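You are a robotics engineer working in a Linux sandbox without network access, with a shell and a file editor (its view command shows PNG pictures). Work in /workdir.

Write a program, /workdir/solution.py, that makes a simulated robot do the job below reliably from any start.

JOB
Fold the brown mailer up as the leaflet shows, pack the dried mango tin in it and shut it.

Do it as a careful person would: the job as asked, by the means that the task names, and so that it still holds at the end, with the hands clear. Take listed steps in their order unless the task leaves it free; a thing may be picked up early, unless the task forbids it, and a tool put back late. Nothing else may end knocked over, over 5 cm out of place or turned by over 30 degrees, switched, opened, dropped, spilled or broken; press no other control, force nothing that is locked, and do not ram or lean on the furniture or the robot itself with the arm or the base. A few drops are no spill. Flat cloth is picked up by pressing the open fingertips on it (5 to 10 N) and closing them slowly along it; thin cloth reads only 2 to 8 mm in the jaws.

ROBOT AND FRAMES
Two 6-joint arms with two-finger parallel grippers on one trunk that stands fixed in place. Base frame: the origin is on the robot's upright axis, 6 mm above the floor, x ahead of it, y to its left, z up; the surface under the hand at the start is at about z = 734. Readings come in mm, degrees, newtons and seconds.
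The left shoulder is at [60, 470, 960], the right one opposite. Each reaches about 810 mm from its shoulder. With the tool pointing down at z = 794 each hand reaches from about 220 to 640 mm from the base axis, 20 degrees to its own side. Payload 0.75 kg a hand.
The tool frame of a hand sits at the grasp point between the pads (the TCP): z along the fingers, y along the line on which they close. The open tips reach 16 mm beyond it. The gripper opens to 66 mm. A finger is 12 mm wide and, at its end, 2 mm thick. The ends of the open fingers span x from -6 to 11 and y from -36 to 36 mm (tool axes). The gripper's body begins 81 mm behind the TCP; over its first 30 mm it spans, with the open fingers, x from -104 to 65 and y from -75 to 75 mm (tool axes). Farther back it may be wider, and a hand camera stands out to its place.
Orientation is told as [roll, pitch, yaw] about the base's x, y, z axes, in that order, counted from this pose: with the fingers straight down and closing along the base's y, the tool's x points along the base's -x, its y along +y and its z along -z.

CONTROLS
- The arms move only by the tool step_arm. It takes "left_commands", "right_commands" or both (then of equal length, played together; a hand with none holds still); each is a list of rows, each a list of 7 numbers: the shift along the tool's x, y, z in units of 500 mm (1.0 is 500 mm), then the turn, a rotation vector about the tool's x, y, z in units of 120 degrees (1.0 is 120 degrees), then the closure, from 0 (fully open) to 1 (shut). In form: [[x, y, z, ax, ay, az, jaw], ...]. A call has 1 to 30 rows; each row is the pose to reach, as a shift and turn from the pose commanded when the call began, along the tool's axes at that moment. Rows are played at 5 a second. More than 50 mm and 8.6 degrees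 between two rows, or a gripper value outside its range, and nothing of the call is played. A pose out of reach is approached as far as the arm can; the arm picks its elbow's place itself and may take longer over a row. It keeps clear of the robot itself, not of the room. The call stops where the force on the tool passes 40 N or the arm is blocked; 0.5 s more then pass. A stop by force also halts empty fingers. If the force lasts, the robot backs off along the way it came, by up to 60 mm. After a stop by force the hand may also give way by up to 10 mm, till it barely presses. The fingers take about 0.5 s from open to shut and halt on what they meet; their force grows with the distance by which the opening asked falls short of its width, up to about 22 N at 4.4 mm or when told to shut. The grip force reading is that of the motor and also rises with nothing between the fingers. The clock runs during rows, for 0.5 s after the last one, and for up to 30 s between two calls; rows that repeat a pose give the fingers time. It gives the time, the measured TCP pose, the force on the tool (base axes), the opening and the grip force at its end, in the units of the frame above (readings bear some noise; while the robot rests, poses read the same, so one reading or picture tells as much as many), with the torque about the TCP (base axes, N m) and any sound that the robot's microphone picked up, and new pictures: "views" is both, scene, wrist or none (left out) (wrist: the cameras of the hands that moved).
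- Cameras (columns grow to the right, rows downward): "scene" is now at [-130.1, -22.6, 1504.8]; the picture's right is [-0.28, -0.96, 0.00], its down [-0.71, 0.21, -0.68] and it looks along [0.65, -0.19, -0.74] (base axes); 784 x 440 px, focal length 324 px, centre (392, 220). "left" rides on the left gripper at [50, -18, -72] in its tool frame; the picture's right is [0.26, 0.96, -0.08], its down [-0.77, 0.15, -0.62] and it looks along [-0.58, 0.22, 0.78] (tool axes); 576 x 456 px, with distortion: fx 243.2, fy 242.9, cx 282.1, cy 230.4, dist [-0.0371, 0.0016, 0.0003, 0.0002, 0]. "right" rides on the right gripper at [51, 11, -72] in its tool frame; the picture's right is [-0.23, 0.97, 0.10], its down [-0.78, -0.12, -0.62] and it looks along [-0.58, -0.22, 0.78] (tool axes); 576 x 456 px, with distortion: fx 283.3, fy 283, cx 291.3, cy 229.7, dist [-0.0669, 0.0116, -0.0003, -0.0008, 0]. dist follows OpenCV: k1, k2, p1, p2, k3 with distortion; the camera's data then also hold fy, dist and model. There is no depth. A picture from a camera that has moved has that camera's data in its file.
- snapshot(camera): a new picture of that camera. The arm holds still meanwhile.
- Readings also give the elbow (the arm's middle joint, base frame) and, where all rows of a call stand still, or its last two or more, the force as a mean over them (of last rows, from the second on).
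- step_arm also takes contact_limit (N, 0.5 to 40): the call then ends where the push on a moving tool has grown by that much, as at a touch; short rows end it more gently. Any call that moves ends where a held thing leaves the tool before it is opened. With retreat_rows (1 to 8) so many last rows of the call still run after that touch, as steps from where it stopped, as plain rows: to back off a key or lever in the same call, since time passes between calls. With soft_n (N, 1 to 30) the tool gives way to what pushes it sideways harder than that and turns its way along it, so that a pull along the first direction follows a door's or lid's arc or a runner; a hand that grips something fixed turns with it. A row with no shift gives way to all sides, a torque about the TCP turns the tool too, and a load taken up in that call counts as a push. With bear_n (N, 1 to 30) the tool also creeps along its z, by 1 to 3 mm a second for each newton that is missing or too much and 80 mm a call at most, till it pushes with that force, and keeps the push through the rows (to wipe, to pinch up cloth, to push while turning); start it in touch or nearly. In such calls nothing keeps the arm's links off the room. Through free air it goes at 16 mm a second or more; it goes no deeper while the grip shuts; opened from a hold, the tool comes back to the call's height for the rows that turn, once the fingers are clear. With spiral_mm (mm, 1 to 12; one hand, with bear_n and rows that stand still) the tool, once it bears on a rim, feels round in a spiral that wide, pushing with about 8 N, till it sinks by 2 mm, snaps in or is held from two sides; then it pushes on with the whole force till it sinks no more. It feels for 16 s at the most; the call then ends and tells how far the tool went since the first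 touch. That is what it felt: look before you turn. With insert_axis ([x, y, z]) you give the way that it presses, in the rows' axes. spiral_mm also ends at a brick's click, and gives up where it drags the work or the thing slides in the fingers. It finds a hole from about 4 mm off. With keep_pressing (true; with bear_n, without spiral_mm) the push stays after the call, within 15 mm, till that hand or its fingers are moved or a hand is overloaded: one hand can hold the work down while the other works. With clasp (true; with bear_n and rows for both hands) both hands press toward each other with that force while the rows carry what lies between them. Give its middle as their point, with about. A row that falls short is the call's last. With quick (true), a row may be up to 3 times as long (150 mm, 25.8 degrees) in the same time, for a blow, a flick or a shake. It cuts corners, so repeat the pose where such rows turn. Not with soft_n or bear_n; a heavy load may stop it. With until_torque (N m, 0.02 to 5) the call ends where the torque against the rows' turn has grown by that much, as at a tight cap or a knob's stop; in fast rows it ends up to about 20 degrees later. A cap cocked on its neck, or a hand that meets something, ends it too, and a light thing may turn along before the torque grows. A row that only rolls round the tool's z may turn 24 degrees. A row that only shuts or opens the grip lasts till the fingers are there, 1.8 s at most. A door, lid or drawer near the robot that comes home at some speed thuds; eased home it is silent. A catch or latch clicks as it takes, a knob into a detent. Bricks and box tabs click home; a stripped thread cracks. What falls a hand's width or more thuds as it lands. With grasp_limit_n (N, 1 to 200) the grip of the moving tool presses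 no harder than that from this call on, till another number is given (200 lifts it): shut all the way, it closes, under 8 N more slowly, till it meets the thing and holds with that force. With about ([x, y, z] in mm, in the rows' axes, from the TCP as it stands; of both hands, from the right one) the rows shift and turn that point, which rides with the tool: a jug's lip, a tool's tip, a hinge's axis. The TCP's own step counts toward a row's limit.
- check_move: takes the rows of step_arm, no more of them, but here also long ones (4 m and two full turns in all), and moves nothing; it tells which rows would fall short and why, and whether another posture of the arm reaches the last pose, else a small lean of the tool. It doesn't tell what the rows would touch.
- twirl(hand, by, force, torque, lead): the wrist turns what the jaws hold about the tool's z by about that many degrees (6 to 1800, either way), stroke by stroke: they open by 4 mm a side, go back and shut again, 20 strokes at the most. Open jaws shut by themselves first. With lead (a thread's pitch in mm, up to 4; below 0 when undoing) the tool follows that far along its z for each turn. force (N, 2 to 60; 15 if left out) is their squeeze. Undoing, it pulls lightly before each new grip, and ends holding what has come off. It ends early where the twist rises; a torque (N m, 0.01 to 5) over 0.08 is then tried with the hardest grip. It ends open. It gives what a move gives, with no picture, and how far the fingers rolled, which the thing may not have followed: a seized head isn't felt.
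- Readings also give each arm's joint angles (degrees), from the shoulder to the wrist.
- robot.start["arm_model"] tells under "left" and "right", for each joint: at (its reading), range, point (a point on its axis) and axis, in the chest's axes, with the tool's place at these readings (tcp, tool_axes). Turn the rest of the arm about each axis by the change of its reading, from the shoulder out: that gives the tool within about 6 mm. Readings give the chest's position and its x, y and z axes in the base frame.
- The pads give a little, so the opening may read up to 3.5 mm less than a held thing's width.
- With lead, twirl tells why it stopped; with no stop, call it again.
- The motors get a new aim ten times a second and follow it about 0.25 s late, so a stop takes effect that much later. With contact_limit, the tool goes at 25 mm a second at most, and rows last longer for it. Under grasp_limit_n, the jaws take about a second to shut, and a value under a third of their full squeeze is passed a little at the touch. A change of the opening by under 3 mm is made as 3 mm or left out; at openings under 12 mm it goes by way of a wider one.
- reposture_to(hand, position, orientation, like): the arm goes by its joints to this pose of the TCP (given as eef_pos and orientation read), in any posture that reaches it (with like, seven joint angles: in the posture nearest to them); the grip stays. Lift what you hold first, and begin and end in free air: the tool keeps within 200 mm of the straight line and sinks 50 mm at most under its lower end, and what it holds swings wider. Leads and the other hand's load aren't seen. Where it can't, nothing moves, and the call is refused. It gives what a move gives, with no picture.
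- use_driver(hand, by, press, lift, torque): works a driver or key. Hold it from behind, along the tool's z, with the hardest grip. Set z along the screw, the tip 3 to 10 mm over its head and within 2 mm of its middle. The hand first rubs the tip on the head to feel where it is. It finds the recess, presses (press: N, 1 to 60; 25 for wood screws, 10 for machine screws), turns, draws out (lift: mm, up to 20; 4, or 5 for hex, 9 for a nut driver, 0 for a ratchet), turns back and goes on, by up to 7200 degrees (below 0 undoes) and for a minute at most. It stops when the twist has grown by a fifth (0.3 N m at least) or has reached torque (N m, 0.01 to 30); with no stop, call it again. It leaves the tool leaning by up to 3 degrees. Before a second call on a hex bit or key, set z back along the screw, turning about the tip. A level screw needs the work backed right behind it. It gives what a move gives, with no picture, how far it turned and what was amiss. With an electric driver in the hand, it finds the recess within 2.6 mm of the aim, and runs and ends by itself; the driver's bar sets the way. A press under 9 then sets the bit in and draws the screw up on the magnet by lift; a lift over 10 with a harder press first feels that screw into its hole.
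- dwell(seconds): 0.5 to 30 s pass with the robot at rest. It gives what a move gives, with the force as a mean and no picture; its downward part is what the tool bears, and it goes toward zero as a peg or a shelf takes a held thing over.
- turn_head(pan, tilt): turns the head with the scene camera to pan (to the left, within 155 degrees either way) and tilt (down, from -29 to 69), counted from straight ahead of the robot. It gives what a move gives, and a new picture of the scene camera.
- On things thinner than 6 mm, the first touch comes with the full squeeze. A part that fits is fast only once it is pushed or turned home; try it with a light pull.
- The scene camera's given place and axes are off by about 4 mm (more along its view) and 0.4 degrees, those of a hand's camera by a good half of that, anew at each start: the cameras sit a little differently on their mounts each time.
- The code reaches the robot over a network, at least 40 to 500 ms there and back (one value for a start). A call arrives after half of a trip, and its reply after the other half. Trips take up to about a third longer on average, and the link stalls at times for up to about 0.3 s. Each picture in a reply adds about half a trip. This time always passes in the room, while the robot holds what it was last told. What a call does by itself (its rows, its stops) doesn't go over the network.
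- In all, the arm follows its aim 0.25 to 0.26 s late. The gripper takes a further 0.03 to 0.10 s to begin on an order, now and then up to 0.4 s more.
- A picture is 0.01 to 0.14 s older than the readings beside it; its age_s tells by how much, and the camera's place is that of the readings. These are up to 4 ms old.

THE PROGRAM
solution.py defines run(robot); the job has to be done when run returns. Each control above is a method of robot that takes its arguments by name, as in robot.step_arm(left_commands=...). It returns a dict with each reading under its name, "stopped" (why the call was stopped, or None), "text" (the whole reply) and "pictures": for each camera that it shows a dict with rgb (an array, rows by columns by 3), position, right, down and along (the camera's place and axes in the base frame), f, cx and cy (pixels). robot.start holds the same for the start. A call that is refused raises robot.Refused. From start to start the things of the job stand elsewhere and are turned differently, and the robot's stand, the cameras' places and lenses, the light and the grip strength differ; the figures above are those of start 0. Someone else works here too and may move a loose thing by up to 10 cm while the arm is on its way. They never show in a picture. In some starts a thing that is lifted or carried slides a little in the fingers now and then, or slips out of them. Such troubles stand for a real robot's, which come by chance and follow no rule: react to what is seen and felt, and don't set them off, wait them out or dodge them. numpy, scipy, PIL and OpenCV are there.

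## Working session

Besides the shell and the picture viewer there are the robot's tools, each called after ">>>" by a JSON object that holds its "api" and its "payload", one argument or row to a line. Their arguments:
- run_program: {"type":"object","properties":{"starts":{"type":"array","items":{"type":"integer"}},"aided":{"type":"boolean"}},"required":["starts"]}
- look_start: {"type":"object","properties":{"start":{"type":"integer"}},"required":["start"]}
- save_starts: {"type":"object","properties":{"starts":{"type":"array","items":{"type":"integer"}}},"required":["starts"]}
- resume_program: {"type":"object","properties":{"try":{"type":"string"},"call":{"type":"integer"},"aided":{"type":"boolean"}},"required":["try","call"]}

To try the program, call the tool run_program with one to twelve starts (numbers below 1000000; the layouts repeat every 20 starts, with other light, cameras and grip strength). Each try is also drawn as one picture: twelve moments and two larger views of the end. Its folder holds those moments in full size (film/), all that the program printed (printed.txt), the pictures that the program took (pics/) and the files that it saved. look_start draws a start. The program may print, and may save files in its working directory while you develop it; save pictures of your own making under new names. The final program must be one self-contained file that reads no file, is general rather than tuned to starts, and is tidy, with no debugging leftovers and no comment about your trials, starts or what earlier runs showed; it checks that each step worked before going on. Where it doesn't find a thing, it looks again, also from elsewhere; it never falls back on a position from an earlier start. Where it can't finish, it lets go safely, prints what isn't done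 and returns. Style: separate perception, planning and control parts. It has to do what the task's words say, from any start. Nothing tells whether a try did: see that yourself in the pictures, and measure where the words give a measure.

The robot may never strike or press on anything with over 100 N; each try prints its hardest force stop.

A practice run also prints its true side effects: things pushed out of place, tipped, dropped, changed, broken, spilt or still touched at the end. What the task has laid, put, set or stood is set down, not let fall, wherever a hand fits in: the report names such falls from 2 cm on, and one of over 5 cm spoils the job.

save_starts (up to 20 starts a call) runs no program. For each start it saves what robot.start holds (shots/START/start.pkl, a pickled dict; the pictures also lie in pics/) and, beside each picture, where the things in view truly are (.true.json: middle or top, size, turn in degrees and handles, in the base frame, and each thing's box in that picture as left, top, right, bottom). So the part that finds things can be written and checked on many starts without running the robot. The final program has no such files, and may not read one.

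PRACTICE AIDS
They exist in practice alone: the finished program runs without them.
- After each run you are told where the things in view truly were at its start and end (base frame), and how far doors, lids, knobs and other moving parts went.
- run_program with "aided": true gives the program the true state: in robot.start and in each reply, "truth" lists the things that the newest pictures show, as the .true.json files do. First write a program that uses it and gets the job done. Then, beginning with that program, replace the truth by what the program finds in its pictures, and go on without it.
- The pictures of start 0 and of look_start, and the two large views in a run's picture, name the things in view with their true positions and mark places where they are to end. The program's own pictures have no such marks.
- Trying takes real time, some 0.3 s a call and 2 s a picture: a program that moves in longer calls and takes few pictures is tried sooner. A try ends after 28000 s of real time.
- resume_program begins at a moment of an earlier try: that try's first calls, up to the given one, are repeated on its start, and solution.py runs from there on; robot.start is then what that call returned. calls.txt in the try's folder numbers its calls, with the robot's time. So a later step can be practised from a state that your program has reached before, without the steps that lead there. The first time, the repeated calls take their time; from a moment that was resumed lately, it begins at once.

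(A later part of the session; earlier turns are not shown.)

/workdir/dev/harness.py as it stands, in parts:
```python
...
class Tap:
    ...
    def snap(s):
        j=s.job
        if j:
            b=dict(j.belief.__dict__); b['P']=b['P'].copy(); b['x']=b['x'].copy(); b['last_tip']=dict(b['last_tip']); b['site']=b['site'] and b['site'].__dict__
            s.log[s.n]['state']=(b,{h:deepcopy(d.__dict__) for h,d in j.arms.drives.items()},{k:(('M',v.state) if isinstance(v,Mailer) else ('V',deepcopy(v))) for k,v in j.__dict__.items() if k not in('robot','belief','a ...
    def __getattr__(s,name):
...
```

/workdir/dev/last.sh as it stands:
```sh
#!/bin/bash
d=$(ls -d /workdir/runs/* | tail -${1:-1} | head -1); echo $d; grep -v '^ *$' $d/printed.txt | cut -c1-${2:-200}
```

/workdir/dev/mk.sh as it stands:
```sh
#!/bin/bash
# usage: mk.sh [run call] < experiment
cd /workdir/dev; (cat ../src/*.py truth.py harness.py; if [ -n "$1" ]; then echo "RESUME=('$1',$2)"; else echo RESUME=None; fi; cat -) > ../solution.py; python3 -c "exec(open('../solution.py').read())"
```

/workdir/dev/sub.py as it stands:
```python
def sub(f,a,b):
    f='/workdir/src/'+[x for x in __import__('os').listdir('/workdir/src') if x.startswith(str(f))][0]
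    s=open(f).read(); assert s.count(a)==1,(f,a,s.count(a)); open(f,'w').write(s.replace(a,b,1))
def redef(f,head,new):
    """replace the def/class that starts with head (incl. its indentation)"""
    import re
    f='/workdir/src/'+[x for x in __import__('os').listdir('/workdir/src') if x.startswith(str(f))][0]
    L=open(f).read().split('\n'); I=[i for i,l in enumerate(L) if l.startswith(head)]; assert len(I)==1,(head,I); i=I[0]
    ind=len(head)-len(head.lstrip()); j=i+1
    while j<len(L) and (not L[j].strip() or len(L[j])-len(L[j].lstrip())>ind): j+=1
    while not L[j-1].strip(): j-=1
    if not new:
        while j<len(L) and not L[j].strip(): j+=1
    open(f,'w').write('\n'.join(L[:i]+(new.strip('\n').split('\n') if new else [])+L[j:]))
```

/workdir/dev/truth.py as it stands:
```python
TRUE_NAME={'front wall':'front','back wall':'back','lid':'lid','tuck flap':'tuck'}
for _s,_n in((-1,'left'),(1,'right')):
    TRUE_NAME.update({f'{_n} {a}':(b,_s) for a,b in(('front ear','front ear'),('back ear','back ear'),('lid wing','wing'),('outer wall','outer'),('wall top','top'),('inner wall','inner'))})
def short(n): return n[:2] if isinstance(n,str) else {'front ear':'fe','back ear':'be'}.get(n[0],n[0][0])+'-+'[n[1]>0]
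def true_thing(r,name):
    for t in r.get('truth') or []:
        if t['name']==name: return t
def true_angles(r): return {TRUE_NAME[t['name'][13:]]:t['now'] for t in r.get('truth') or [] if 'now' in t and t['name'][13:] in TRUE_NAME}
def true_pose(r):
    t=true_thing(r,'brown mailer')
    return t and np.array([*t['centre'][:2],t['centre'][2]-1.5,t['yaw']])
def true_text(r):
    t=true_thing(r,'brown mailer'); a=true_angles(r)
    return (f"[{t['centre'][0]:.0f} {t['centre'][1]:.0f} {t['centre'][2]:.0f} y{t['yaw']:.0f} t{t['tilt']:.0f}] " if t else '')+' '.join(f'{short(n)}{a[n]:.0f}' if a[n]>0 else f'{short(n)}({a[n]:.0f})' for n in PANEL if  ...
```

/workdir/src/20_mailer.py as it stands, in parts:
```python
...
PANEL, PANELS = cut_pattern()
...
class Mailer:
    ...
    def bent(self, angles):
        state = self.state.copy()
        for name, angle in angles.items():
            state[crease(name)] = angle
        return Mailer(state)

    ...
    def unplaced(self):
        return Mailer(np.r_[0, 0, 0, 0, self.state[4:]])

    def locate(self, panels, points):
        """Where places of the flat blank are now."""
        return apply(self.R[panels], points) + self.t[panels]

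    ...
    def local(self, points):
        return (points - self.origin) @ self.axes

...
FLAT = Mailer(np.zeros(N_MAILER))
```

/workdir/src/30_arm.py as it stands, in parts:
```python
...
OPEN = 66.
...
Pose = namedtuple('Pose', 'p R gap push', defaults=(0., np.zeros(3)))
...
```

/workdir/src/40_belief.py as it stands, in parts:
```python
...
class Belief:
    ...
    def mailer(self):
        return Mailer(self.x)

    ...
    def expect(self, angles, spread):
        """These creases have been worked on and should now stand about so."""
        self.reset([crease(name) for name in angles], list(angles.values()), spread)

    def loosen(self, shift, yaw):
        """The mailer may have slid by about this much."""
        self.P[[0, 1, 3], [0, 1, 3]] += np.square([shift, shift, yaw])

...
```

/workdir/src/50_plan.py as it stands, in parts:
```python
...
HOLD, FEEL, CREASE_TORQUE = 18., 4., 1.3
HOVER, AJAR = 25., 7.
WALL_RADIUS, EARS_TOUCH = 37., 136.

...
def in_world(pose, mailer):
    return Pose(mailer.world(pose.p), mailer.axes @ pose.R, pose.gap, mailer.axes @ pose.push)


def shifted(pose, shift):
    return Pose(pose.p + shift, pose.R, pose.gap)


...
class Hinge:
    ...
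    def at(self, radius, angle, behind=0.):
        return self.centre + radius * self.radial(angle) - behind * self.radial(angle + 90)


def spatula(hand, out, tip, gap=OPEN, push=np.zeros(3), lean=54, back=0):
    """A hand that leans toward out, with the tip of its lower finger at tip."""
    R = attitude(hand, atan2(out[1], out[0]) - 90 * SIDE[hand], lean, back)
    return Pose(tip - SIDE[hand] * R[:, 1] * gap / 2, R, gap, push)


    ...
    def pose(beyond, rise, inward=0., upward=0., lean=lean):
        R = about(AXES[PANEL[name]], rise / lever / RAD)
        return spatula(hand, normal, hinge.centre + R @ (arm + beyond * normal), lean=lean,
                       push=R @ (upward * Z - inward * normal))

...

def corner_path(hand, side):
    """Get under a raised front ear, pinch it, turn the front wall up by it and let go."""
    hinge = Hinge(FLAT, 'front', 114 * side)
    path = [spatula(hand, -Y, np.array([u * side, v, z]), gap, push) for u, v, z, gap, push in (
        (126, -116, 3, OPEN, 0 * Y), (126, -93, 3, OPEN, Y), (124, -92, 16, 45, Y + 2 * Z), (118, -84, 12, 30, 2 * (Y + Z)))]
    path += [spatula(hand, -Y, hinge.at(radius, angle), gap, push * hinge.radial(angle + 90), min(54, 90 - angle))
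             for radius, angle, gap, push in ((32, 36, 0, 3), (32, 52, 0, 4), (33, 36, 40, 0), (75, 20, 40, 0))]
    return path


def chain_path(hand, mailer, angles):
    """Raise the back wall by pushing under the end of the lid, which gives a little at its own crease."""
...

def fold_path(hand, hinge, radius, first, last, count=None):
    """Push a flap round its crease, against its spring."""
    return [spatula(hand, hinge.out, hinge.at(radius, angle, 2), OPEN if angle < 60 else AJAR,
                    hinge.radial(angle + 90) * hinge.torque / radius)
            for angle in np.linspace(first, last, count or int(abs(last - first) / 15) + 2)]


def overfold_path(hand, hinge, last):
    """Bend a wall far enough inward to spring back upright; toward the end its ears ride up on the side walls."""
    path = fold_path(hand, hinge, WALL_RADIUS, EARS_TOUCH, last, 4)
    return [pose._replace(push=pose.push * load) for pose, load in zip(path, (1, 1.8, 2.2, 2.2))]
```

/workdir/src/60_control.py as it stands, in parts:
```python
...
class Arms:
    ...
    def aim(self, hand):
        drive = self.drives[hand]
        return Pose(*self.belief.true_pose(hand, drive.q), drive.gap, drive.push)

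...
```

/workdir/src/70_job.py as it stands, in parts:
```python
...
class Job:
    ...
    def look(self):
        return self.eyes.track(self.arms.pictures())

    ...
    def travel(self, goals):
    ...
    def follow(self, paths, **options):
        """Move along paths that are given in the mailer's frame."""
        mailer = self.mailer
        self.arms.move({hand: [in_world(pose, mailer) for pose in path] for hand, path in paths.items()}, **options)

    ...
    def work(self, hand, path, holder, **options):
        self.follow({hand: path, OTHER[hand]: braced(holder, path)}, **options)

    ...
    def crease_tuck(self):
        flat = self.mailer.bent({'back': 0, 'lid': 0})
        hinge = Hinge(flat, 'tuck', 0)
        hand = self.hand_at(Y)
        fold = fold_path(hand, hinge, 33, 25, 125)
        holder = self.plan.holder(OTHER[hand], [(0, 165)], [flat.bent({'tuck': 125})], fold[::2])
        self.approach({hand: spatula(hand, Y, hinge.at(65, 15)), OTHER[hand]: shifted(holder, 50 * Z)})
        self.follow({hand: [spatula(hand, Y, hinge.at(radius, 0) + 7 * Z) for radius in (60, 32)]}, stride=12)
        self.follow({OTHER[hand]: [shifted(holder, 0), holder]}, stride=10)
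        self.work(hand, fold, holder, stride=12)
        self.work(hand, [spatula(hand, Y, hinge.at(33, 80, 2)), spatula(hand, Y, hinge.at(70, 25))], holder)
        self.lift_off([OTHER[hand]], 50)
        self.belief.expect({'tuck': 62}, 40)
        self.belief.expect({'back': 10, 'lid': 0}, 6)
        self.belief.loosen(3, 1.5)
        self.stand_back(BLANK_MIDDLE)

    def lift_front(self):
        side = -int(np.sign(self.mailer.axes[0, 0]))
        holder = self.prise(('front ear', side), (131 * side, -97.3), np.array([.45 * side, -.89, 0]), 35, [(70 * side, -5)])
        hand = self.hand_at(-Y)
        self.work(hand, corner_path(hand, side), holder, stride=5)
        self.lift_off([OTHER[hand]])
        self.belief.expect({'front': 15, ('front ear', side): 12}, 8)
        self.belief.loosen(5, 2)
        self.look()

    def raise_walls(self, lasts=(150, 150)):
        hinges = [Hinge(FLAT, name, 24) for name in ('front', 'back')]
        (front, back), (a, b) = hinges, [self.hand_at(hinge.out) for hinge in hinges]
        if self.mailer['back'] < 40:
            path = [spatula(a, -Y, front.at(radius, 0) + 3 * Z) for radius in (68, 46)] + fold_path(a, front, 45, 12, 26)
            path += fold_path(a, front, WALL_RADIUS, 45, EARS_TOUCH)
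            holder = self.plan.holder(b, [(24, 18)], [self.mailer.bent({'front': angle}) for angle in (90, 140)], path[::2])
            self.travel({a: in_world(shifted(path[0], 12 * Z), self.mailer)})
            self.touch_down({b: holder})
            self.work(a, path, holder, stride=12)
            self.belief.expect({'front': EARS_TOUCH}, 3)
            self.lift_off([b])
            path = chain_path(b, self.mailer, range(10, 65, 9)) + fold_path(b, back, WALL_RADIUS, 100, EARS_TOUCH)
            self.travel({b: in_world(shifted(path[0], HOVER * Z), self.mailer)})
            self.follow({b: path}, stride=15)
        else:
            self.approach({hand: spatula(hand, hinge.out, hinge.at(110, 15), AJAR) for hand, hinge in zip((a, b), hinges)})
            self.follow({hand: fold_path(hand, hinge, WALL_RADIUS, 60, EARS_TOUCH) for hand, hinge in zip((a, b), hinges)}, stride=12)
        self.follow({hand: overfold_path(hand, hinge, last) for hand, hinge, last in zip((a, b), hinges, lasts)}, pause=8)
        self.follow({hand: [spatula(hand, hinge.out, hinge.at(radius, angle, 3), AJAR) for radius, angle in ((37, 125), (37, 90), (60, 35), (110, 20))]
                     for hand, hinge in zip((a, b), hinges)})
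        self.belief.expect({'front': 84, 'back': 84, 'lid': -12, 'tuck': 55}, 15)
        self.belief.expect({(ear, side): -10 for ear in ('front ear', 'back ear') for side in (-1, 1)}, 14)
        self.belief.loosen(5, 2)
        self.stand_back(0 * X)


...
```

>>> {"api": "resume_program", "payload": {
  "try": "046_start0",
  "call": 87,
  "aided": true
}}

```text
start 0: the program ran to its end; ended at 218 s after 7 calls; force stops 0; side effects: mailer is still touched; mailer front is still touched; picture: runs/047_start0/film.png
truly, at the start (base frame, mm): brown mailer middle [366.0, 130.0, 735.0], turned 48.0 degrees; dried mango tin middle [428.0, -286.0, 751.0], turned -156.0 degrees; brown mailer inside top [363.0, 133.0, 737.0], turned 48.0 degrees; brown mailer right outer wall middle [444.0, 217.0, 735.0], turned to -0.0 degrees (shut 90.0, open 0.0); brown mailer right wall top middle [464.0, 240.0, 735.0], turned to 0.0 degrees (shut 90.0, open 0.0); brown mailer right back ear middle [380.0, 268.0, 735.0], turned to 0.0 degrees (shut 90.0, open 0.0); brown mailer right inner wall middle [484.0, 261.0, 735.0], turned to 0.0 degrees (shut 90.0, open 0.0); brown mailer right front ear middle [501.0, 159.0, 735.0], turned to -0.0 degrees (shut 90.0, open 0.0); brown mailer back wall middle [304.0, 185.0, 735.0], turned to -0.0 degrees (shut 90.0, open 0.0); brown mailer front wall middle [427.0, 75.0, 735.0], turned to 0.0 degrees (shut 90.0, open 0.0); brown mailer right lid wing middle [308.0, 314.0, 735.0], turned to 0.0 degrees (shut 90.0, open 0.0); brown mailer lid middle [243.0, 240.0, 735.0], turned to -0.0 degrees (shut 90.0, open 0.0); brown mailer left front ear middle [351.0, -8.0, 735.0], turned to -0.0 degrees (shut 90.0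, open 0.0); brown mailer left outer wall middle [287.0, 42.0, 735.0], turned to -0.0 degrees (shut 90.0, open 0.0); brown mailer left back ear middle [230.0, 101.0, 735.0], turned to 0.0 degrees (shut 90.0, open 0.0); brown mailer left inner wall middle [247.0, -2.0, 735.0], turned to 0.0 degrees (shut 90.0, open 0.0)
truly, at the end (base frame, mm): brown mailer middle [405.0, -16.0, 736.0], turned 22.0 degrees; dried mango tin middle [504.0, -368.0, 751.0], turned -156.0 degrees; brown mailer inside top [404.0, -12.0, 737.0], turned 22.0 degrees; brown mailer front wall middle [425.0, -63.0, 762.0], turned to 102.1 degrees (shut 90.0, open 0.0); brown mailer back wall middle [374.0, 61.0, 739.0], turned to 6.5 degrees (shut 90.0, open 0.0); brown mailer right front ear middle [529.0, -21.0, 760.0], turned to 0.0 degrees (shut 90.0, open 0.0); brown mailer right outer wall middle [514.0, 28.0, 735.0], turned to 0.6 degrees (shut 90.0, open 0.0); brown mailer right back ear middle [479.0, 102.0, 738.0], turned to 0.1 degrees (shut 90.0, open 0.0); brown mailer right wall top middle [542.0, 39.0, 735.0], turned to 0.0 degrees (shut 90.0, open 0.0); brown mailer lid middle [344.0, 135.0, 753.0], turned to 5.0 degrees (shut 90.0, open 0.0); brown mailer right inner wall middle [569.0, 50.0, 735.0], turned to -0.0 degrees (shut 90.0, open 0.0); brown mailer left front ear middle [319.0, -97.0, 760.0], turned to 19.0 degrees (shut 90.0, open 0.0); brown mailer right lid wing middle [435.0, 174.0, 752.0], turned to 0.1 degrees (shut 90.0, open 0.0); brown mailer left outer wall middle [296.0, -60.0, 736.0], turned to -2.0 degrees (shut 90.0, open 0.0); brown mailer left back ear middle [271.0, 18.0, 740.0], turned to 0.2 degrees (shut 90.0, open 0.0); brown mailer left wall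 top middle [269.0, -71.0, 735.0], turned to 1.9 degrees (shut 90.0, open 0.0)
truly, parts that move: brown mailer right outer wall turns from 90 (shut) to 0 (open) degrees: -0 at the start, -0 to 0.6 on the way, 0.6 at the end; brown mailer right wall top turns from 90 (shut) to 0 (open) degrees: 0 at the start, -0.1 to 0 on the way, 0 at the end; brown mailer right back ear turns from 90 (shut) to 0 (open) degrees: 0 at the start, 0 to 0.1 on the way, 0.1 at the end; brown mailer right inner wall turns from 90 (shut) to 0 (open) degrees: 0 at the start, 0 to 0 on the way, -0 at the end; brown mailer right front ear turns from 90 (shut) to 0 (open) degrees: -0 at the start, -0 to -0 on the way, 0 at the end; brown mailer back wall turns from 90 (shut) to 0 (open) degrees: -0 at the start, -0 to 6.5 on the way, 6.5 at the end; brown mailer front wall turns from 90 (shut) to 0 (open) degrees: 0 at the start, 0 to 102.5 on the way, 102.1 at the end; brown mailer right lid wing turns from 90 (shut) to 0 (open) degrees: 0 at the start, 0 to 0.1 on the way, 0.1 at the end
```

```bash
cd /workdir && dev/last.sh 1 190
```

```text
/workdir/runs/047_start0
#88 203s l(26,17,4)e(2,-1,0)w0 F(2,-1,18) r(25,-102,4)e(2,0,-1)w66 F(-6,-2,2) | [406 -17 735 y22 t0] fr14 ba6 li5 fe-22
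#89 205s l(25,17,4)e(1,0,0)w0 F(-1,2,15) r(24,-95,18)e(0,3,-2)w66 F(6,-1,-8) | [405 -17 735 y22 t0] fr29 ba6 li5 fe-22
#90 207s l(26,18,5)e(2,0,1)w0 F(1,3,13) r(26,-80,34)e(2,-1,-1)w66 F(7,-6,-7) | [406 -17 737 y22 t1] fr59 ba6 li5 fe-22
#91 210s l(26,18,4)e(2,0,0)w0 F(1,2,12) r(25,-57,42)e(1,1,0)w66 F(-5,-8,3) | [406 -17 735 y22 t0] fr97 ba6 li5 fe-22
#92 212s l(26,18,4)e(2,0,0)w0 F(0,2,15) r(31,-55,34)e(8,-17,-3)w66 F(-7,-12,5) | [406 -17 736 y22 t0] fr101 ba6 li5 fe-21 o-(-2)
#93 214s l(26,18,4)e(2,0,0)w0 F(-2,6,16) r(34,-56,26)e(11,-26,-5)w66 F(-7,-12,7) | [405 -16 736 y22 t1] fr102 ba6 li5 fe-20 o-(-3) t-2
#94 218s l(26,19,5)e(2,1,1)w0 F(-2,6,18) r(34,-55,27)e(11,-25,-5)w66 F(-6,-12,5) | [405 -16 736 y22 t0] fr102 ba6 li5 fe-19 o-(-2)
```

```bash
cd /workdir && python3 - <<'E'
exec(open('/workdir/dev/sub.py').read())
redef(50,'def corner_path','''
def on_panel(pose, name, mailer):
    """A pose that is given on the flat blank, carried along by one of its panels."""
    own, k = mailer.unplaced(), PANEL[name]
    return Pose(own.locate(k, pose.p), own.R[k] @ pose.R, pose.gap, own.R[k] @ pose.push)


def corner_path(hand, side):
    """Get under a raised front ear, pinch it, turn the front wall up by it, bend it straight and let go."""
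    ear = ('front ear', side)
    path = [spatula(hand, -Y, np.array([u * side, v, z]), gap, push) for u, v, z, gap, push in (
        (126, -116, 3, OPEN, 0 * Y), (126, -93, 3, OPEN, Y), (124, -92, 16, 45, Y + 2 * Z), (118, -84, 12, 30, 2 * (Y + Z)))]
    path += [on_panel(spatula(hand, -Y, np.array([114 * side, -88, 0]), gap, push * Z, 90), ear,
                      FLAT.bent({'front': wall, ear: angle}))
             for wall, angle, gap, push in ((36, 5, 0, 3), (55, 0, 0, 4), (45, -32, 0, 0), (38, -10, 40, 0))]
    return path + [spatula(hand, -Y, np.array([114 * side, -128, 26]), 40)]
''')
sub(50,"OPEN if angle < 60 else AJAR,","gap,")
sub(50,"def fold_path(hand, hinge, radius, first, last, count=None):","def fold_path(hand, hinge, radius, first, last, count=None, gap=AJAR):")
sub(70,"fold = fold_path(hand, hinge, 33, 25, 125)","fold = fold_path(hand, hinge, 33, 25, 125, gap=40)")
sub(70,"self.work(hand, fold, holder, stride=12)","self.work(hand, fold, holder, stride=4)")
sub(70,"self.work(hand, corner_path(hand, side), holder, stride=5)","self.work(hand, corner_path(hand, side), holder, stride=4, twist=4)")
sub(70,"{'front': 15, ('front ear', side): 12}, 8","{'front': 15, ('front ear', side): 0}, 10")
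sub(70,"""            path = [spatula(a, -Y, front.at(radius, 0) + 3 * Z) for radius in (68, 46)] + fold_path(a, front, 45, 12, 26)
            path += fold_path(a, front, WALL_RADIUS, 45, EARS_TOUCH)
""","""            path = [spatula(a, -Y, front.at(radius, 0) + 3 * Z) for radius in (68, 46)] + fold_path(a, front, 45, 12, 26, gap=OPEN)
            path += fold_path(a, front, 41, 45, 90, gap=OPEN) + fold_path(a, front, WALL_RADIUS, 105, EARS_TOUCH)
""")
sub(70,"self.work(a, path, holder, stride=12)","self.work(a, path, holder, stride=3.5)")
sub(70,"""            path = chain_path(b, self.mailer, range(10, 65, 9)) + fold_path(b, back, WALL_RADIUS, 100, EARS_TOUCH)
            self.travel({b: in_world(shifted(path[0], HOVER * Z), self.mailer)})
            self.follow({b: path}, stride=15)
""","""            path = chain_path(b, self.mailer, range(10, 65, 9))
            self.travel({b: in_world(shifted(path[0], HOVER * Z), self.mailer)})
            self.follow({b: path}, stride=10)
            self.follow({b: fold_path(b, back, WALL_RADIUS, 100, EARS_TOUCH)}, stride=3.5)
""")
sub(70,"zip((a, b), hinges)}, stride=12)","zip((a, b), hinges)}, stride=3.5)")
sub(70,"lasts)}, pause=8)","lasts)}, stride=2, pause=8)")
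sub(50,"WALL_RADIUS, EARS_TOUCH = 37., 136.","WALL_RADIUS, EARS_TOUCH = 38., 136.")
E
dev/mk.sh 046_start0 78 <<'E'
def main(j):
    Tap.verbose=1
    j.prise=lambda *a: (lambda P:P._replace(p=j.mailer.local(P.p),R=j.mailer.axes.T@P.R,push=-HOLD*Z))(j.arms.aim('left'))
    j.lift_front(); j.raise_walls()
E
```

```text
(no output)
```

>>> {"api": "resume_program", "payload": {
  "try": "046_start0",
  "call": 78,
  "aided": true
}}

```text
start 0: the program crashed; ended at 237 s after 17 calls; force stops 1, the hardest at 40 N; side effects: mailer front is still touched; mailer back is still touched; mailer flap is still touched; picture: runs/048_start0/film.png
truly, at the start (base frame, mm): brown mailer middle [366.0, 130.0, 735.0], turned 48.0 degrees; dried mango tin middle [428.0, -286.0, 751.0], turned -156.0 degrees; brown mailer inside top [363.0, 133.0, 737.0], turned 48.0 degrees; brown mailer right outer wall middle [444.0, 217.0, 735.0], turned to -0.0 degrees (shut 90.0, open 0.0); brown mailer right wall top middle [464.0, 240.0, 735.0], turned to 0.0 degrees (shut 90.0, open 0.0); brown mailer right back ear middle [380.0, 268.0, 735.0], turned to 0.0 degrees (shut 90.0, open 0.0); brown mailer right inner wall middle [484.0, 261.0, 735.0], turned to 0.0 degrees (shut 90.0, open 0.0); brown mailer right front ear middle [501.0, 159.0, 735.0], turned to -0.0 degrees (shut 90.0, open 0.0); brown mailer back wall middle [304.0, 185.0, 735.0], turned to -0.0 degrees (shut 90.0, open 0.0); brown mailer front wall middle [427.0, 75.0, 735.0], turned to 0.0 degrees (shut 90.0, open 0.0); brown mailer right lid wing middle [308.0, 314.0, 735.0], turned to 0.0 degrees (shut 90.0, open 0.0); brown mailer lid middle [243.0, 240.0, 735.0], turned to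 -0.0 degrees (shut 90.0, open 0.0); brown mailer left front ear middle [351.0, -8.0, 735.0], turned to -0.0 degrees (shut 90.0, open 0.0); brown mailer left outer wall middle [287.0, 42.0, 735.0], turned to -0.0 degrees (shut 90.0, open 0.0); brown mailer left back ear middle [230.0, 101.0, 735.0], turned to 0.0 degrees (shut 90.0, open 0.0); brown mailer left inner wall middle [247.0, -2.0, 735.0], turned to 0.0 degrees (shut 90.0, open 0.0)
truly, at the end (base frame, mm): brown mailer middle [405.0, -18.0, 735.0], turned 25.0 degrees; dried mango tin middle [504.0, -368.0, 751.0], turned -156.0 degrees; brown mailer inside top [404.0, -15.0, 737.0], turned 25.0 degrees; brown mailer back wall middle [391.0, 14.0, 751.0], turned to 142.7 degrees (shut 90.0, open 0.0); brown mailer front wall middle [420.0, -50.0, 750.0], turned to 144.3 degrees (shut 90.0, open 0.0); brown mailer lid middle [406.0, -20.0, 820.0], turned to -36.0 degrees (shut 90.0, open 0.0); brown mailer right front ear middle [523.0, -9.0, 757.0], turned to -19.8 degrees (shut 90.0, open 0.0); brown mailer right back ear middle [490.0, 65.0, 755.0], turned to -14.5 degrees (shut 90.0, open 0.0); brown mailer right lid wing middle [496.0, 21.0, 821.0], turned to 0.1 degrees (shut 90.0, open 0.0); brown mailer right outer wall middle [512.0, 31.0, 735.0], turned to 0.1 degrees (shut 90.0, open 0.0); brown mailer tuck flap middle [422.0, -54.0, 880.0], turned to 54.8 degrees (shut 90.0, open 0.0); brown mailer left lid wing middle [316.0, -61.0, 821.0], turned to 0.2 degrees (shut 90.0, open 0.0); brown mailer left back ear middle [288.0, -28.0, 755.0], turned to -14.5 degrees (shut 90.0, open 0.0); brown mailer left front ear middle [322.0, -102.0, 757.0], turned to -21.3 degrees (shut 90.0, open 0.0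); brown mailer left outer wall middle [299.0, -67.0, 735.0], turned to 0.3 degrees (shut 90.0, open 0.0); brown mailer right inner wall middle [566.0, 55.0, 735.0], turned to 0.0 degrees (shut 90.0, open 0.0)
truly, parts that move: brown mailer right outer wall turns from 90 (shut) to 0 (open) degrees: -0 at the start, -0 to 0.3 on the way, 0.1 at the end; brown mailer right wall top turns from 90 (shut) to 0 (open) degrees: 0 at the start, -0.1 to 0 on the way, 0 at the end; brown mailer right back ear turns from 90 (shut) to 0 (open) degrees: 0 at the start, -14.6 to 0.4 on the way, -14.5 at the end; brown mailer right inner wall turns from 90 (shut) to 0 (open) degrees: 0 at the start, 0 to 0 on the way, 0 at the end; brown mailer right front ear turns from 90 (shut) to 0 (open) degrees: -0 at the start, -20.2 to -0 on the way, -19.8 at the end; brown mailer back wall turns from 90 (shut) to 0 (open) degrees: -0 at the start, -0 to 142.7 on the way, 142.7 at the end; brown mailer front wall turns from 90 (shut) to 0 (open) degrees: 0 at the start, 0 to 144.5 on the way, 144.3 at the end; brown mailer right lid wing turns from 90 (shut) to 0 (open) degrees: 0 at the start, 0 to 0.1 on the way, 0.1 at the end
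 735 y22 t0] fr25 ba6 li5 fe-11
#87 204s l(28,17,3)e(4,-1,-1)w0 F(4,-8,18) | [405 -20 735 y22 t0] fr25 ba6 li5 fe-11
#88 211s l(28,18,4)e(4,0,0)w0 F(1,2,9) r(24,-65,40)e(0,4,-1)w66 F(2,-5,-5) | [404 -20 736 y22 t0] fr82 ba6 li5 fe-11
#89 215s l(28,18,3)e(4,0,-1)w0 F(3,0,14) r(19,-24,31)e(-5,6,1)w7 F(-12,-8,12) | [403 -18 735 y22 t0] fr141 ba6 li5 fe-(-12) fe+(-11)
#90 217s l(28,18,26)e(4,0,-3)w0 F(3,-8,-5) | [400 -9 735 y24 t0] fr142 ba6 li5 fe-(-18) fe+(-16)
#91 221s l(14,253,32)e(0,2,1)w6 F(-2,3,4) | [400 -9 735 y24 t0] fr142 ba6 li5 tu65 fe-(-16) fe+(-13)
#92 228s l(15,102,140)e(1,2,-2)w6 F(-3,7,2) | [402 -15 735 y25 t0] fr144 ba64 li18 tu65 fe-(-20) fe+(-18)
#93 232s l(14,53,47)e(0,-5,7)w6 F(-1,6,7) | [402 -15 735 y25 t0] fr143 ba105 li8 tu65 fe-(-18) fe+(-16)
#94 235s l(16,29,32)e(-8,-1,2)w5 F(-4,15,15) | [403 -16 735 y25 t0] fr143 ba138 li(-31) tu56 fe-(-18) be-(-3) fe+(-16) be+(-3)
   ! 95 stopped in row 7 (left hand): the force on the tool passed its limit at 40 N (the readings are from after the stop); the commanded pose is now the measured one
#95 237s l(18,23,30)e(-6,-1,7)w5 F(-1,1,5) r(27,-23,29)e(3,2,6)w7 F(1,-2,3) | [405 -18 735 y25 t0] fr144 ba143 li(-36) tu55 fe-(-22) be-(-15) fe+(-20) be+(-15)
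  File "solution.py", line 1653, in main
    j.lift_front(); j.raise_walls()
  File "solution.py", line 1543, in raise_walls
    self.follow({hand: overfold_path(hand, hinge, last) for hand, hinge, last in zip((a, b), hinges, lasts)}, stride=2, pause=8)
  File "solution.py", line 1385, in follow
    self.arms.move({hand: [in_world(pose, mailer) for pose in path] for hand, path in paths.items()}, **options)
  File "solution.py", line 1282, in move
    self.play(steps, **options)
  File "solution.py", line 1351, in play
    raise Setback(f'the move was {reason or "out of reach"}')
<run_path>.Setback: the move was stopped in row 7 (left hand): the force on the tool passed its limit at 40 N (the readings are from after the stop); the commanded pose is now the measured one


Traceback (most recent call last):
  File "solution.py", line 1648, in run
    TAP.snap(); pickle.dump(TAP.log,open('log.pkl','wb')); print(' '*2500)
                ~~~~~~~~~~~^^^^^^^^^^^^^^^^^^^^^^^^^^^^^^
AttributeError: Can't get local object 'main.<locals>.<lambda>'
```

```bash
cd /workdir && dev/last.sh 1 190
```

```text
/workdir/runs/048_start0
#79 185s l(-63,-9,4)e(9,0,0)w0 F(0,0,16) r(-118,-77,19)e(-6,5,-2)w3 F(1,1,-1) | [404 -20 736 y22 t0] fr52 ba6 li5 fe-5
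#80 191s l(-63,-9,3)e(9,1,-1)w0 F(3,-3,19) r(-113,-125,30)e(1,3,4)w40 F(4,1,-6) | [404 -20 735 y22 t0] fr25 ba6 li5 fe-11
#81 193s l(-67,-9,27)e(5,1,-2)w0 F(3,-8,-5) | [404 -19 735 y22 t0] fr25 ba6 li5 fe-11
#82 194s look q0.83 [397 -23 735 y22] fr24 ba8 tu67 fe-11 | [404 -19 735 y22 t0] fr25 ba6 li5 tu65 fe-11
#83 197s r(24,-123,14)e(0,2,-2)w66 F(-7,0,3) | [404 -19 735 y22 t0] fr25 ba6 li5 fe-11
#84 198s l(30,19,27)e(6,1,-2)w0 F(-2,7,2) | [404 -19 735 y22 t0] fr25 ba6 li5 fe-11
#85 200s look q0.87 [397 -23 736 y22] fr24 ba8 tu67 fe-10 | [404 -19 735 y22 t0] fr25 ba6 li5 fe-11
#86 202s l(29,17,4)e(5,-1,4)w0 F(-3,8,8) | [405 -21 735 y22 t0] fr25 ba6 li5 fe-11
#87 204s l(28,17,3)e(4,-1,-1)w0 F(4,-8,18) | [405 -20 735 y22 t0] fr25 ba6 li5 fe-11
#88 211s l(28,18,4)e(4,0,0)w0 F(1,2,9) r(24,-65,40)e(0,4,-1)w66 F(2,-5,-5) | [404 -20 736 y22 t0] fr82 ba6 li5 fe-11
#89 215s l(28,18,3)e(4,0,-1)w0 F(3,0,14) r(19,-24,31)e(-5,6,1)w7 F(-12,-8,12) | [403 -18 735 y22 t0] fr141 ba6 li5 fe-(-12) fe+(-11)
#90 217s l(28,18,26)e(4,0,-3)w0 F(3,-8,-5) | [400 -9 735 y24 t0] fr142 ba6 li5 fe-(-18) fe+(-16)
#91 221s l(14,253,32)e(0,2,1)w6 F(-2,3,4) | [400 -9 735 y24 t0] fr142 ba6 li5 tu65 fe-(-16) fe+(-13)
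#92 228s l(15,102,140)e(1,2,-2)w6 F(-3,7,2) | [402 -15 735 y25 t0] fr144 ba64 li18 tu65 fe-(-20) fe+(-18)
#93 232s l(14,53,47)e(0,-5,7)w6 F(-1,6,7) | [402 -15 735 y25 t0] fr143 ba105 li8 tu65 fe-(-18) fe+(-16)
#94 235s l(16,29,32)e(-8,-1,2)w5 F(-4,15,15) | [403 -16 735 y25 t0] fr143 ba138 li(-31) tu56 fe-(-18) be-(-3) fe+(-16) be+(-3)
   ! 95 stopped in row 7 (left hand): the force on the tool passed its limit at 40 N (the readings are from after the stop); the commanded pose is now the measured one
#95 237s l(18,23,30)e(-6,-1,7)w5 F(-1,1,5) r(27,-23,29)e(3,2,6)w7 F(1,-2,3) | [405 -18 735 y25 t0] fr144 ba143 li(-36) tu55 fe-(-22) be-(-15) fe+(-20) be+(-15)
  File "solution.py", line 1653, in main
    j.lift_front(); j.raise_walls()
  File "solution.py", line 1543, in raise_walls
    self.follow({hand: overfold_path(hand, hinge, last) for hand, hinge, last in zip((a, b), hinges, lasts)}, stride=2, pause=8)
  File "solution.py", line 1385, in follow
    self.arms.move({hand: [in_world(pose, mailer) for pose in path] for hand, path in paths.items()}, **options)
  File "solution.py", line 1282, in move
    self.play(steps, **options)
  File "solution.py", line 1351, in play
    raise Setback(f'the move was {reason or "out of reach"}')
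<run_path>.Setback: the move was stopped in row 7 (left hand): the force on the tool passed its limit at 40 N (the readings are from after the stop); the commanded pose is now the measured o
Traceback (most recent call last):
  File "solution.py", line 1648, in run
    TAP.snap(); pickle.dump(TAP.log,open('log.pkl','wb')); print(' '*2500)
                ~~~~~~~~~~~^^^^^^^^^^^^^^^^^^^^^^^^^^^^^^
AttributeError: Can't get local object 'main.<locals>.<lambda>'
```

```bash
cd /workdir && sed -i "s/if k not in('robot','belief','arms','eyes','plan')})/if k not in('robot','belief','arms','eyes','plan') and not callable(v)})/" dev/harness.py && python3 - <<'E'
exec(open('/workdir/dev/sub.py').read())
sub(50,"((36, 5, 0, 3), (55, 0, 0, 4), (45, -32, 0, 0), (38, -10, 40, 0))","((36, 5, 0, 3), (55, 0, 0, 4), (50, -50, 0, 0), (38, -15, 40, 0))")
sub(50,"(1, 1.8, 2.2, 2.2)","(1, 1.5, 1.8, 1.8)")
sub(70,"""            self.follow({b: path}, stride=10)
""","""            self.follow({b: path}, stride=10)
            self.belief.expect({'front': 141, 'back': 98, 'lid': 10}, 4.5)
            self.belief.expect({('front ear', side): -12 for side in (-1, 1)}, 4.5)
            self.belief.loosen(8, 3)
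            self.look()
""")
E
dev/mk.sh 046_start0 78 <<'E'
def main(j):
    Tap.verbose=1
    j.prise=lambda *a: (lambda P:P._replace(p=j.mailer.local(P.p),R=j.mailer.axes.T@P.R,push=-HOLD*Z))(j.arms.aim('left'))
    j.lift_front(); j.raise_walls()
E
```

```text
(no output)
```

>>> {"api": "resume_program", "payload": {
  "try": "046_start0",
  "call": 78,
  "aided": true
}}

```text
start 0: the program ran to its end; ended at 251 s after 22 calls; force stops 0; side effects: none; picture: runs/049_start0/film.png
truly, at the start (base frame, mm): brown mailer middle [366.0, 130.0, 735.0], turned 48.0 degrees; dried mango tin middle [428.0, -286.0, 751.0], turned -156.0 degrees; brown mailer inside top [363.0, 133.0, 737.0], turned 48.0 degrees; brown mailer right outer wall middle [444.0, 217.0, 735.0], turned to -0.0 degrees (shut 90.0, open 0.0); brown mailer right wall top middle [464.0, 240.0, 735.0], turned to 0.0 degrees (shut 90.0, open 0.0); brown mailer right back ear middle [380.0, 268.0, 735.0], turned to 0.0 degrees (shut 90.0, open 0.0); brown mailer right inner wall middle [484.0, 261.0, 735.0], turned to 0.0 degrees (shut 90.0, open 0.0); brown mailer right front ear middle [501.0, 159.0, 735.0], turned to -0.0 degrees (shut 90.0, open 0.0); brown mailer back wall middle [304.0, 185.0, 735.0], turned to -0.0 degrees (shut 90.0, open 0.0); brown mailer front wall middle [427.0, 75.0, 735.0], turned to 0.0 degrees (shut 90.0, open 0.0); brown mailer right lid wing middle [308.0, 314.0, 735.0], turned to 0.0 degrees (shut 90.0, open 0.0); brown mailer lid middle [243.0, 240.0, 735.0], turned to -0.0 degrees (shut 90.0, open 0.0); brown mailer left front ear middle [351.0, -8.0, 735.0], turned to -0.0 degrees (shut 90.0, open 0.0); brown mailer left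 outer wall middle [287.0, 42.0, 735.0], turned to -0.0 degrees (shut 90.0, open 0.0); brown mailer left back ear middle [230.0, 101.0, 735.0], turned to 0.0 degrees (shut 90.0, open 0.0); brown mailer left inner wall middle [247.0, -2.0, 735.0], turned to 0.0 degrees (shut 90.0, open 0.0)
truly, at the end (base frame, mm): brown mailer middle [409.0, -19.0, 735.0], turned 25.0 degrees; dried mango tin middle [504.0, -368.0, 751.0], turned -156.0 degrees; brown mailer inside top [407.0, -15.0, 737.0], turned 25.0 degrees; brown mailer tuck flap middle [364.0, 76.0, 907.0], turned to 50.2 degrees (shut 90.0, open 0.0); brown mailer lid middle [370.0, 64.0, 837.0], turned to -13.3 degrees (shut 90.0, open 0.0); brown mailer left front ear middle [334.0, -122.0, 760.0], turned to -11.2 degrees (shut 90.0, open 0.0); brown mailer right lid wing middle [459.0, 106.0, 838.0], turned to 0.1 degrees (shut 90.0, open 0.0); brown mailer left lid wing middle [280.0, 22.0, 838.0], turned to 0.2 degrees (shut 90.0, open 0.0); brown mailer left inner wall middle [249.0, -94.0, 736.0], turned to 0.2 degrees (shut 90.0, open 0.0); brown mailer left wall top middle [275.0, -82.0, 735.0], turned to 1.1 degrees (shut 90.0, open 0.0); brown mailer left outer wall middle [302.0, -69.0, 735.0], turned to 0.1 degrees (shut 90.0, open 0.0); brown mailer back wall middle [382.0, 37.0, 761.0], turned to 77.8 degrees (shut 90.0, open 0.0); brown mailer front wall middle [433.0, -70.0, 761.0], turned to 89.0 degrees (shut 90.0, open 0.0); brown mailer right back ear middle [483.0, 87.0, 759.0], turned to -5.6 degrees (shut 90.0, open 0.0); brown mailer left back ear middle [280.0, -8.0, 759.0], turned to -5.6 degrees (shut 90.0, open 0.0); brown mailer right outer wall middle [515.0, 31.0, 735.0],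 turned to 0.0 degrees (shut 90.0, open 0.0)
truly, parts that move: brown mailer right outer wall turns from 90 (shut) to 0 (open) degrees: -0 at the start, -0 to 0.3 on the way, 0 at the end; brown mailer right wall top turns from 90 (shut) to 0 (open) degrees: 0 at the start, 0 to 0 on the way, 0 at the end; brown mailer right back ear turns from 90 (shut) to 0 (open) degrees: 0 at the start, -18.8 to 0.2 on the way, -5.6 at the end; brown mailer right inner wall turns from 90 (shut) to 0 (open) degrees: 0 at the start, 0 to 0 on the way, -0 at the end; brown mailer right front ear turns from 90 (shut) to 0 (open) degrees: -0 at the start, -36.5 to -0 on the way, -16.3 at the end; brown mailer back wall turns from 90 (shut) to 0 (open) degrees: -0 at the start, -0 to 145.2 on the way, 77.8 at the end; brown mailer front wall turns from 90 (shut) to 0 (open) degrees: 0 at the start, 0 to 151.3 on the way, 89 at the end; brown mailer right lid wing turns from 90 (shut) to 0 (open) degrees: 0 at the start, 0 to 0.1 on the way, 0.1 at the end
```

```bash
cd /workdir && dev/last.sh 1 190
```

```text
/workdir/runs/049_start0
#79 185s l(-63,-10,3)e(8,0,0)w0 F(1,2,16) r(-118,-75,20)e(-7,6,-2)w4 F(-1,1,-6) | [404 -20 736 y23 t1] fr53 ba6 li5 fe-8
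#80 192s l(-61,-8,3)e(11,1,-1)w0 F(3,-3,21) r(-113,-122,28)e(1,2,3)w40 F(4,1,-5) | [405 -16 735 y25 t0] fr28 ba6 li5 fe-10
#81 193s l(-61,-8,3)e(11,1,-1)w0 F(3,-3,22) r(-113,-124,30)e(1,3,4)w40 F(3,1,-4) | [405 -16 735 y25 t0] fr28 ba6 li5 fe-10
#82 195s l(-65,-10,27)e(6,-1,-2)w0 F(2,-7,-5) | [404 -16 735 y25 t0] fr28 ba6 li5 fe-10
#83 196s look q0.84 [397 -20 735 y24] fr26 ba8 tu67 fe-9 | [404 -16 735 y25 t0] fr28 ba6 li5 tu65 fe-10
#84 199s r(22,-124,17)e(-1,0,0)w65 F(-7,1,3) | [404 -16 735 y25 t0] fr28 ba6 li5 fe-10
#85 200s l(29,15,26)e(5,-3,-3)w0 F(-3,8,2) | [404 -16 735 y25 t0] fr28 ba6 li5 fe-10
#86 202s look q0.84 [397 -20 735 y24] fr26 ba8 tu67 fe-9 | [404 -16 735 y25 t0] fr28 ba6 li5 fe-10
#87 204s l(28,16,4)e(4,-2,4)w0 F(-2,8,9) | [405 -18 735 y25 t0] fr28 ba6 li5 fe-9
#88 206s l(28,15,3)e(4,-3,-1)w0 F(1,-4,21) | [405 -18 735 y25 t0] fr28 ba6 li5 fe-9
#89 213s l(27,16,5)e(3,-2,1)w0 F(2,-1,10) r(23,-68,36)e(0,1,-4)w66 F(3,-5,-6) | [405 -17 736 y24 t1] fr76 ba6 li5 fe-9
#90 217s l(28,17,4)e(4,-1,0)w0 F(2,-1,12) r(22,-21,34)e(-2,9,4)w6 F(-8,-6,10) | [403 -14 735 y24 t0] fr140 ba6 li5 fe-(-9) fe+(-9)
#91 219s l(26,18,29)e(2,0,0)w0 F(3,-8,-6) | [403 -14 735 y24 t0] fr143 ba6 li5 fe-(-18) fe+(-15)
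#92 223s l(15,249,33)e(1,-3,2)w6 F(0,2,4) | [402 -13 735 y24 t0] fr144 ba6 li5 tu65 fe-(-18) fe+(-16)
#93 230s l(16,103,139)e(2,2,-2)w6 F(-1,7,1) | [406 -16 736 y25 t1] fr145 ba61 li18 tu65 fe-(-22) fe+(-20)
#94 234s l(14,53,48)e(0,-5,8)w6 F(-1,7,7) | [406 -16 735 y25 t0] fr144 ba99 li8 tu65 fe-(-21) fe+(-19)
#95 235s look q0.83 [399 -21 735 y25] fr139 ba98 li10 tu67 fe-(-18) fe+(-12) | [406 -16 735 y25 t0] fr144 ba100 li8 tu65 fe-(-21) fe+(-19)
#96 239s l(24,33,28)e(0,2,-2)w6 F(-4,15,12) | [407 -17 735 y25 t0] fr145 ba134 li(-28) tu59 fe-(-21) fe+(-19)
#97 243s l(25,26,23)e(1,2,0)w5 F(-4,20,21) r(24,-19,26)e(0,5,2)w5 F(-8,-8,17) | [409 -19 735 y25 t0] fr151 ba145 li(-32) tu32 fe-(-37) be-(-19) fe+(-36) be+(-19)
#98 245s l(24,159,38)e(0,-2,1)w6 F(2,-5,-6) r(25,-159,35)e(1,2,-1)w7 F(-7,0,3) | [409 -19 735 y25 t0] fr89 ba78 li(-13) tu50 fe-(-11) be-(-6) fe+(-16) be+(-6)
#99 250s l(36,236,147)e(-1,3,2)w66 F(1,1,-4) r(-149,-169,146)e(1,-2,1)w66 F(6,2,-2) | [409 -19 735 y25 t0] fr89 ba78 li(-13) tu50 fe-(-11) be-(-6) be+(-6)
#100 251s look q0.89 [402 -23 735 y25] fr91 ba77 li(-12) tu47 fe-(-13) be-(-7) fe+(-15) be+(-7) | [409 -19 735 y25 t0] fr89 ba78 li(-13) tu50 fe-(-11) be-(-6) be+(-6)
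```

```bash
cd /workdir && cat dev/crop.py; ls runs/049_start0/pics runs/049_start0/film
```

```text
# crop.py run cam half n n n ... : crops round the fingertips (or mailer for scene)
exec(open('/workdir/dev/lib.py').read())
run,cam,half=sys.argv[1],sys.argv[2],int(sys.argv[3]); ims=[]
for n in sys.argv[4:]:
    r=reply(run,int(n)); v=View(cam,r,Belief()); im=r['pictures'][cam]['rgb'][...,::-1].copy()
    if cam=='scene': c=v.project(r['state'][0]['x'][:3]+40*Z+about(Z,r['state'][0]['x'][3])@[0,40,0])
    else: ch=Chain(cam,read_joints(r,cam)); c=v.project(ch.tip+ch.R[:,1]*SIDE[cam]*r[cam+'_width']/2)
    im=cv2.getRectSubPix(im,(2*half,int(1.5*half)),tuple(map(float,c.round()+.5))); im=cv2.resize(im,(380,285),interpolation=cv2.INTER_CUBIC)
    ims.append(im if cam=='scene' else im[::-1,::-1].copy())
tile(ims,4,names=sys.argv[4:])
runs/049_start0/film:
00_177s.png
01_178s.png
02_192s.png
03_196s.png
04_201s.png
05_213s.png
06_213s.png
07_230s.png
08_235s.png
09_250s.png
10_251s.png
11_251s.png

runs/049_start0/pics:
106_left.json
106_left.png
106_right.json
106_right.png
106_scene.json
106_scene.png
112_left.json
112_left.png
112_right.json
112_right.png
112_scene.json
112_scene.png
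115_left.json
115_left.png
115_right.json
115_right.png
115_scene.json
115_scene.png
126_left.json
126_left.png
126_right.json
126_right.png
126_scene.json
126_scene.png
132_left.json
132_left.png
132_right.json
132_right.png
132_scene.json
132_scene.png
```

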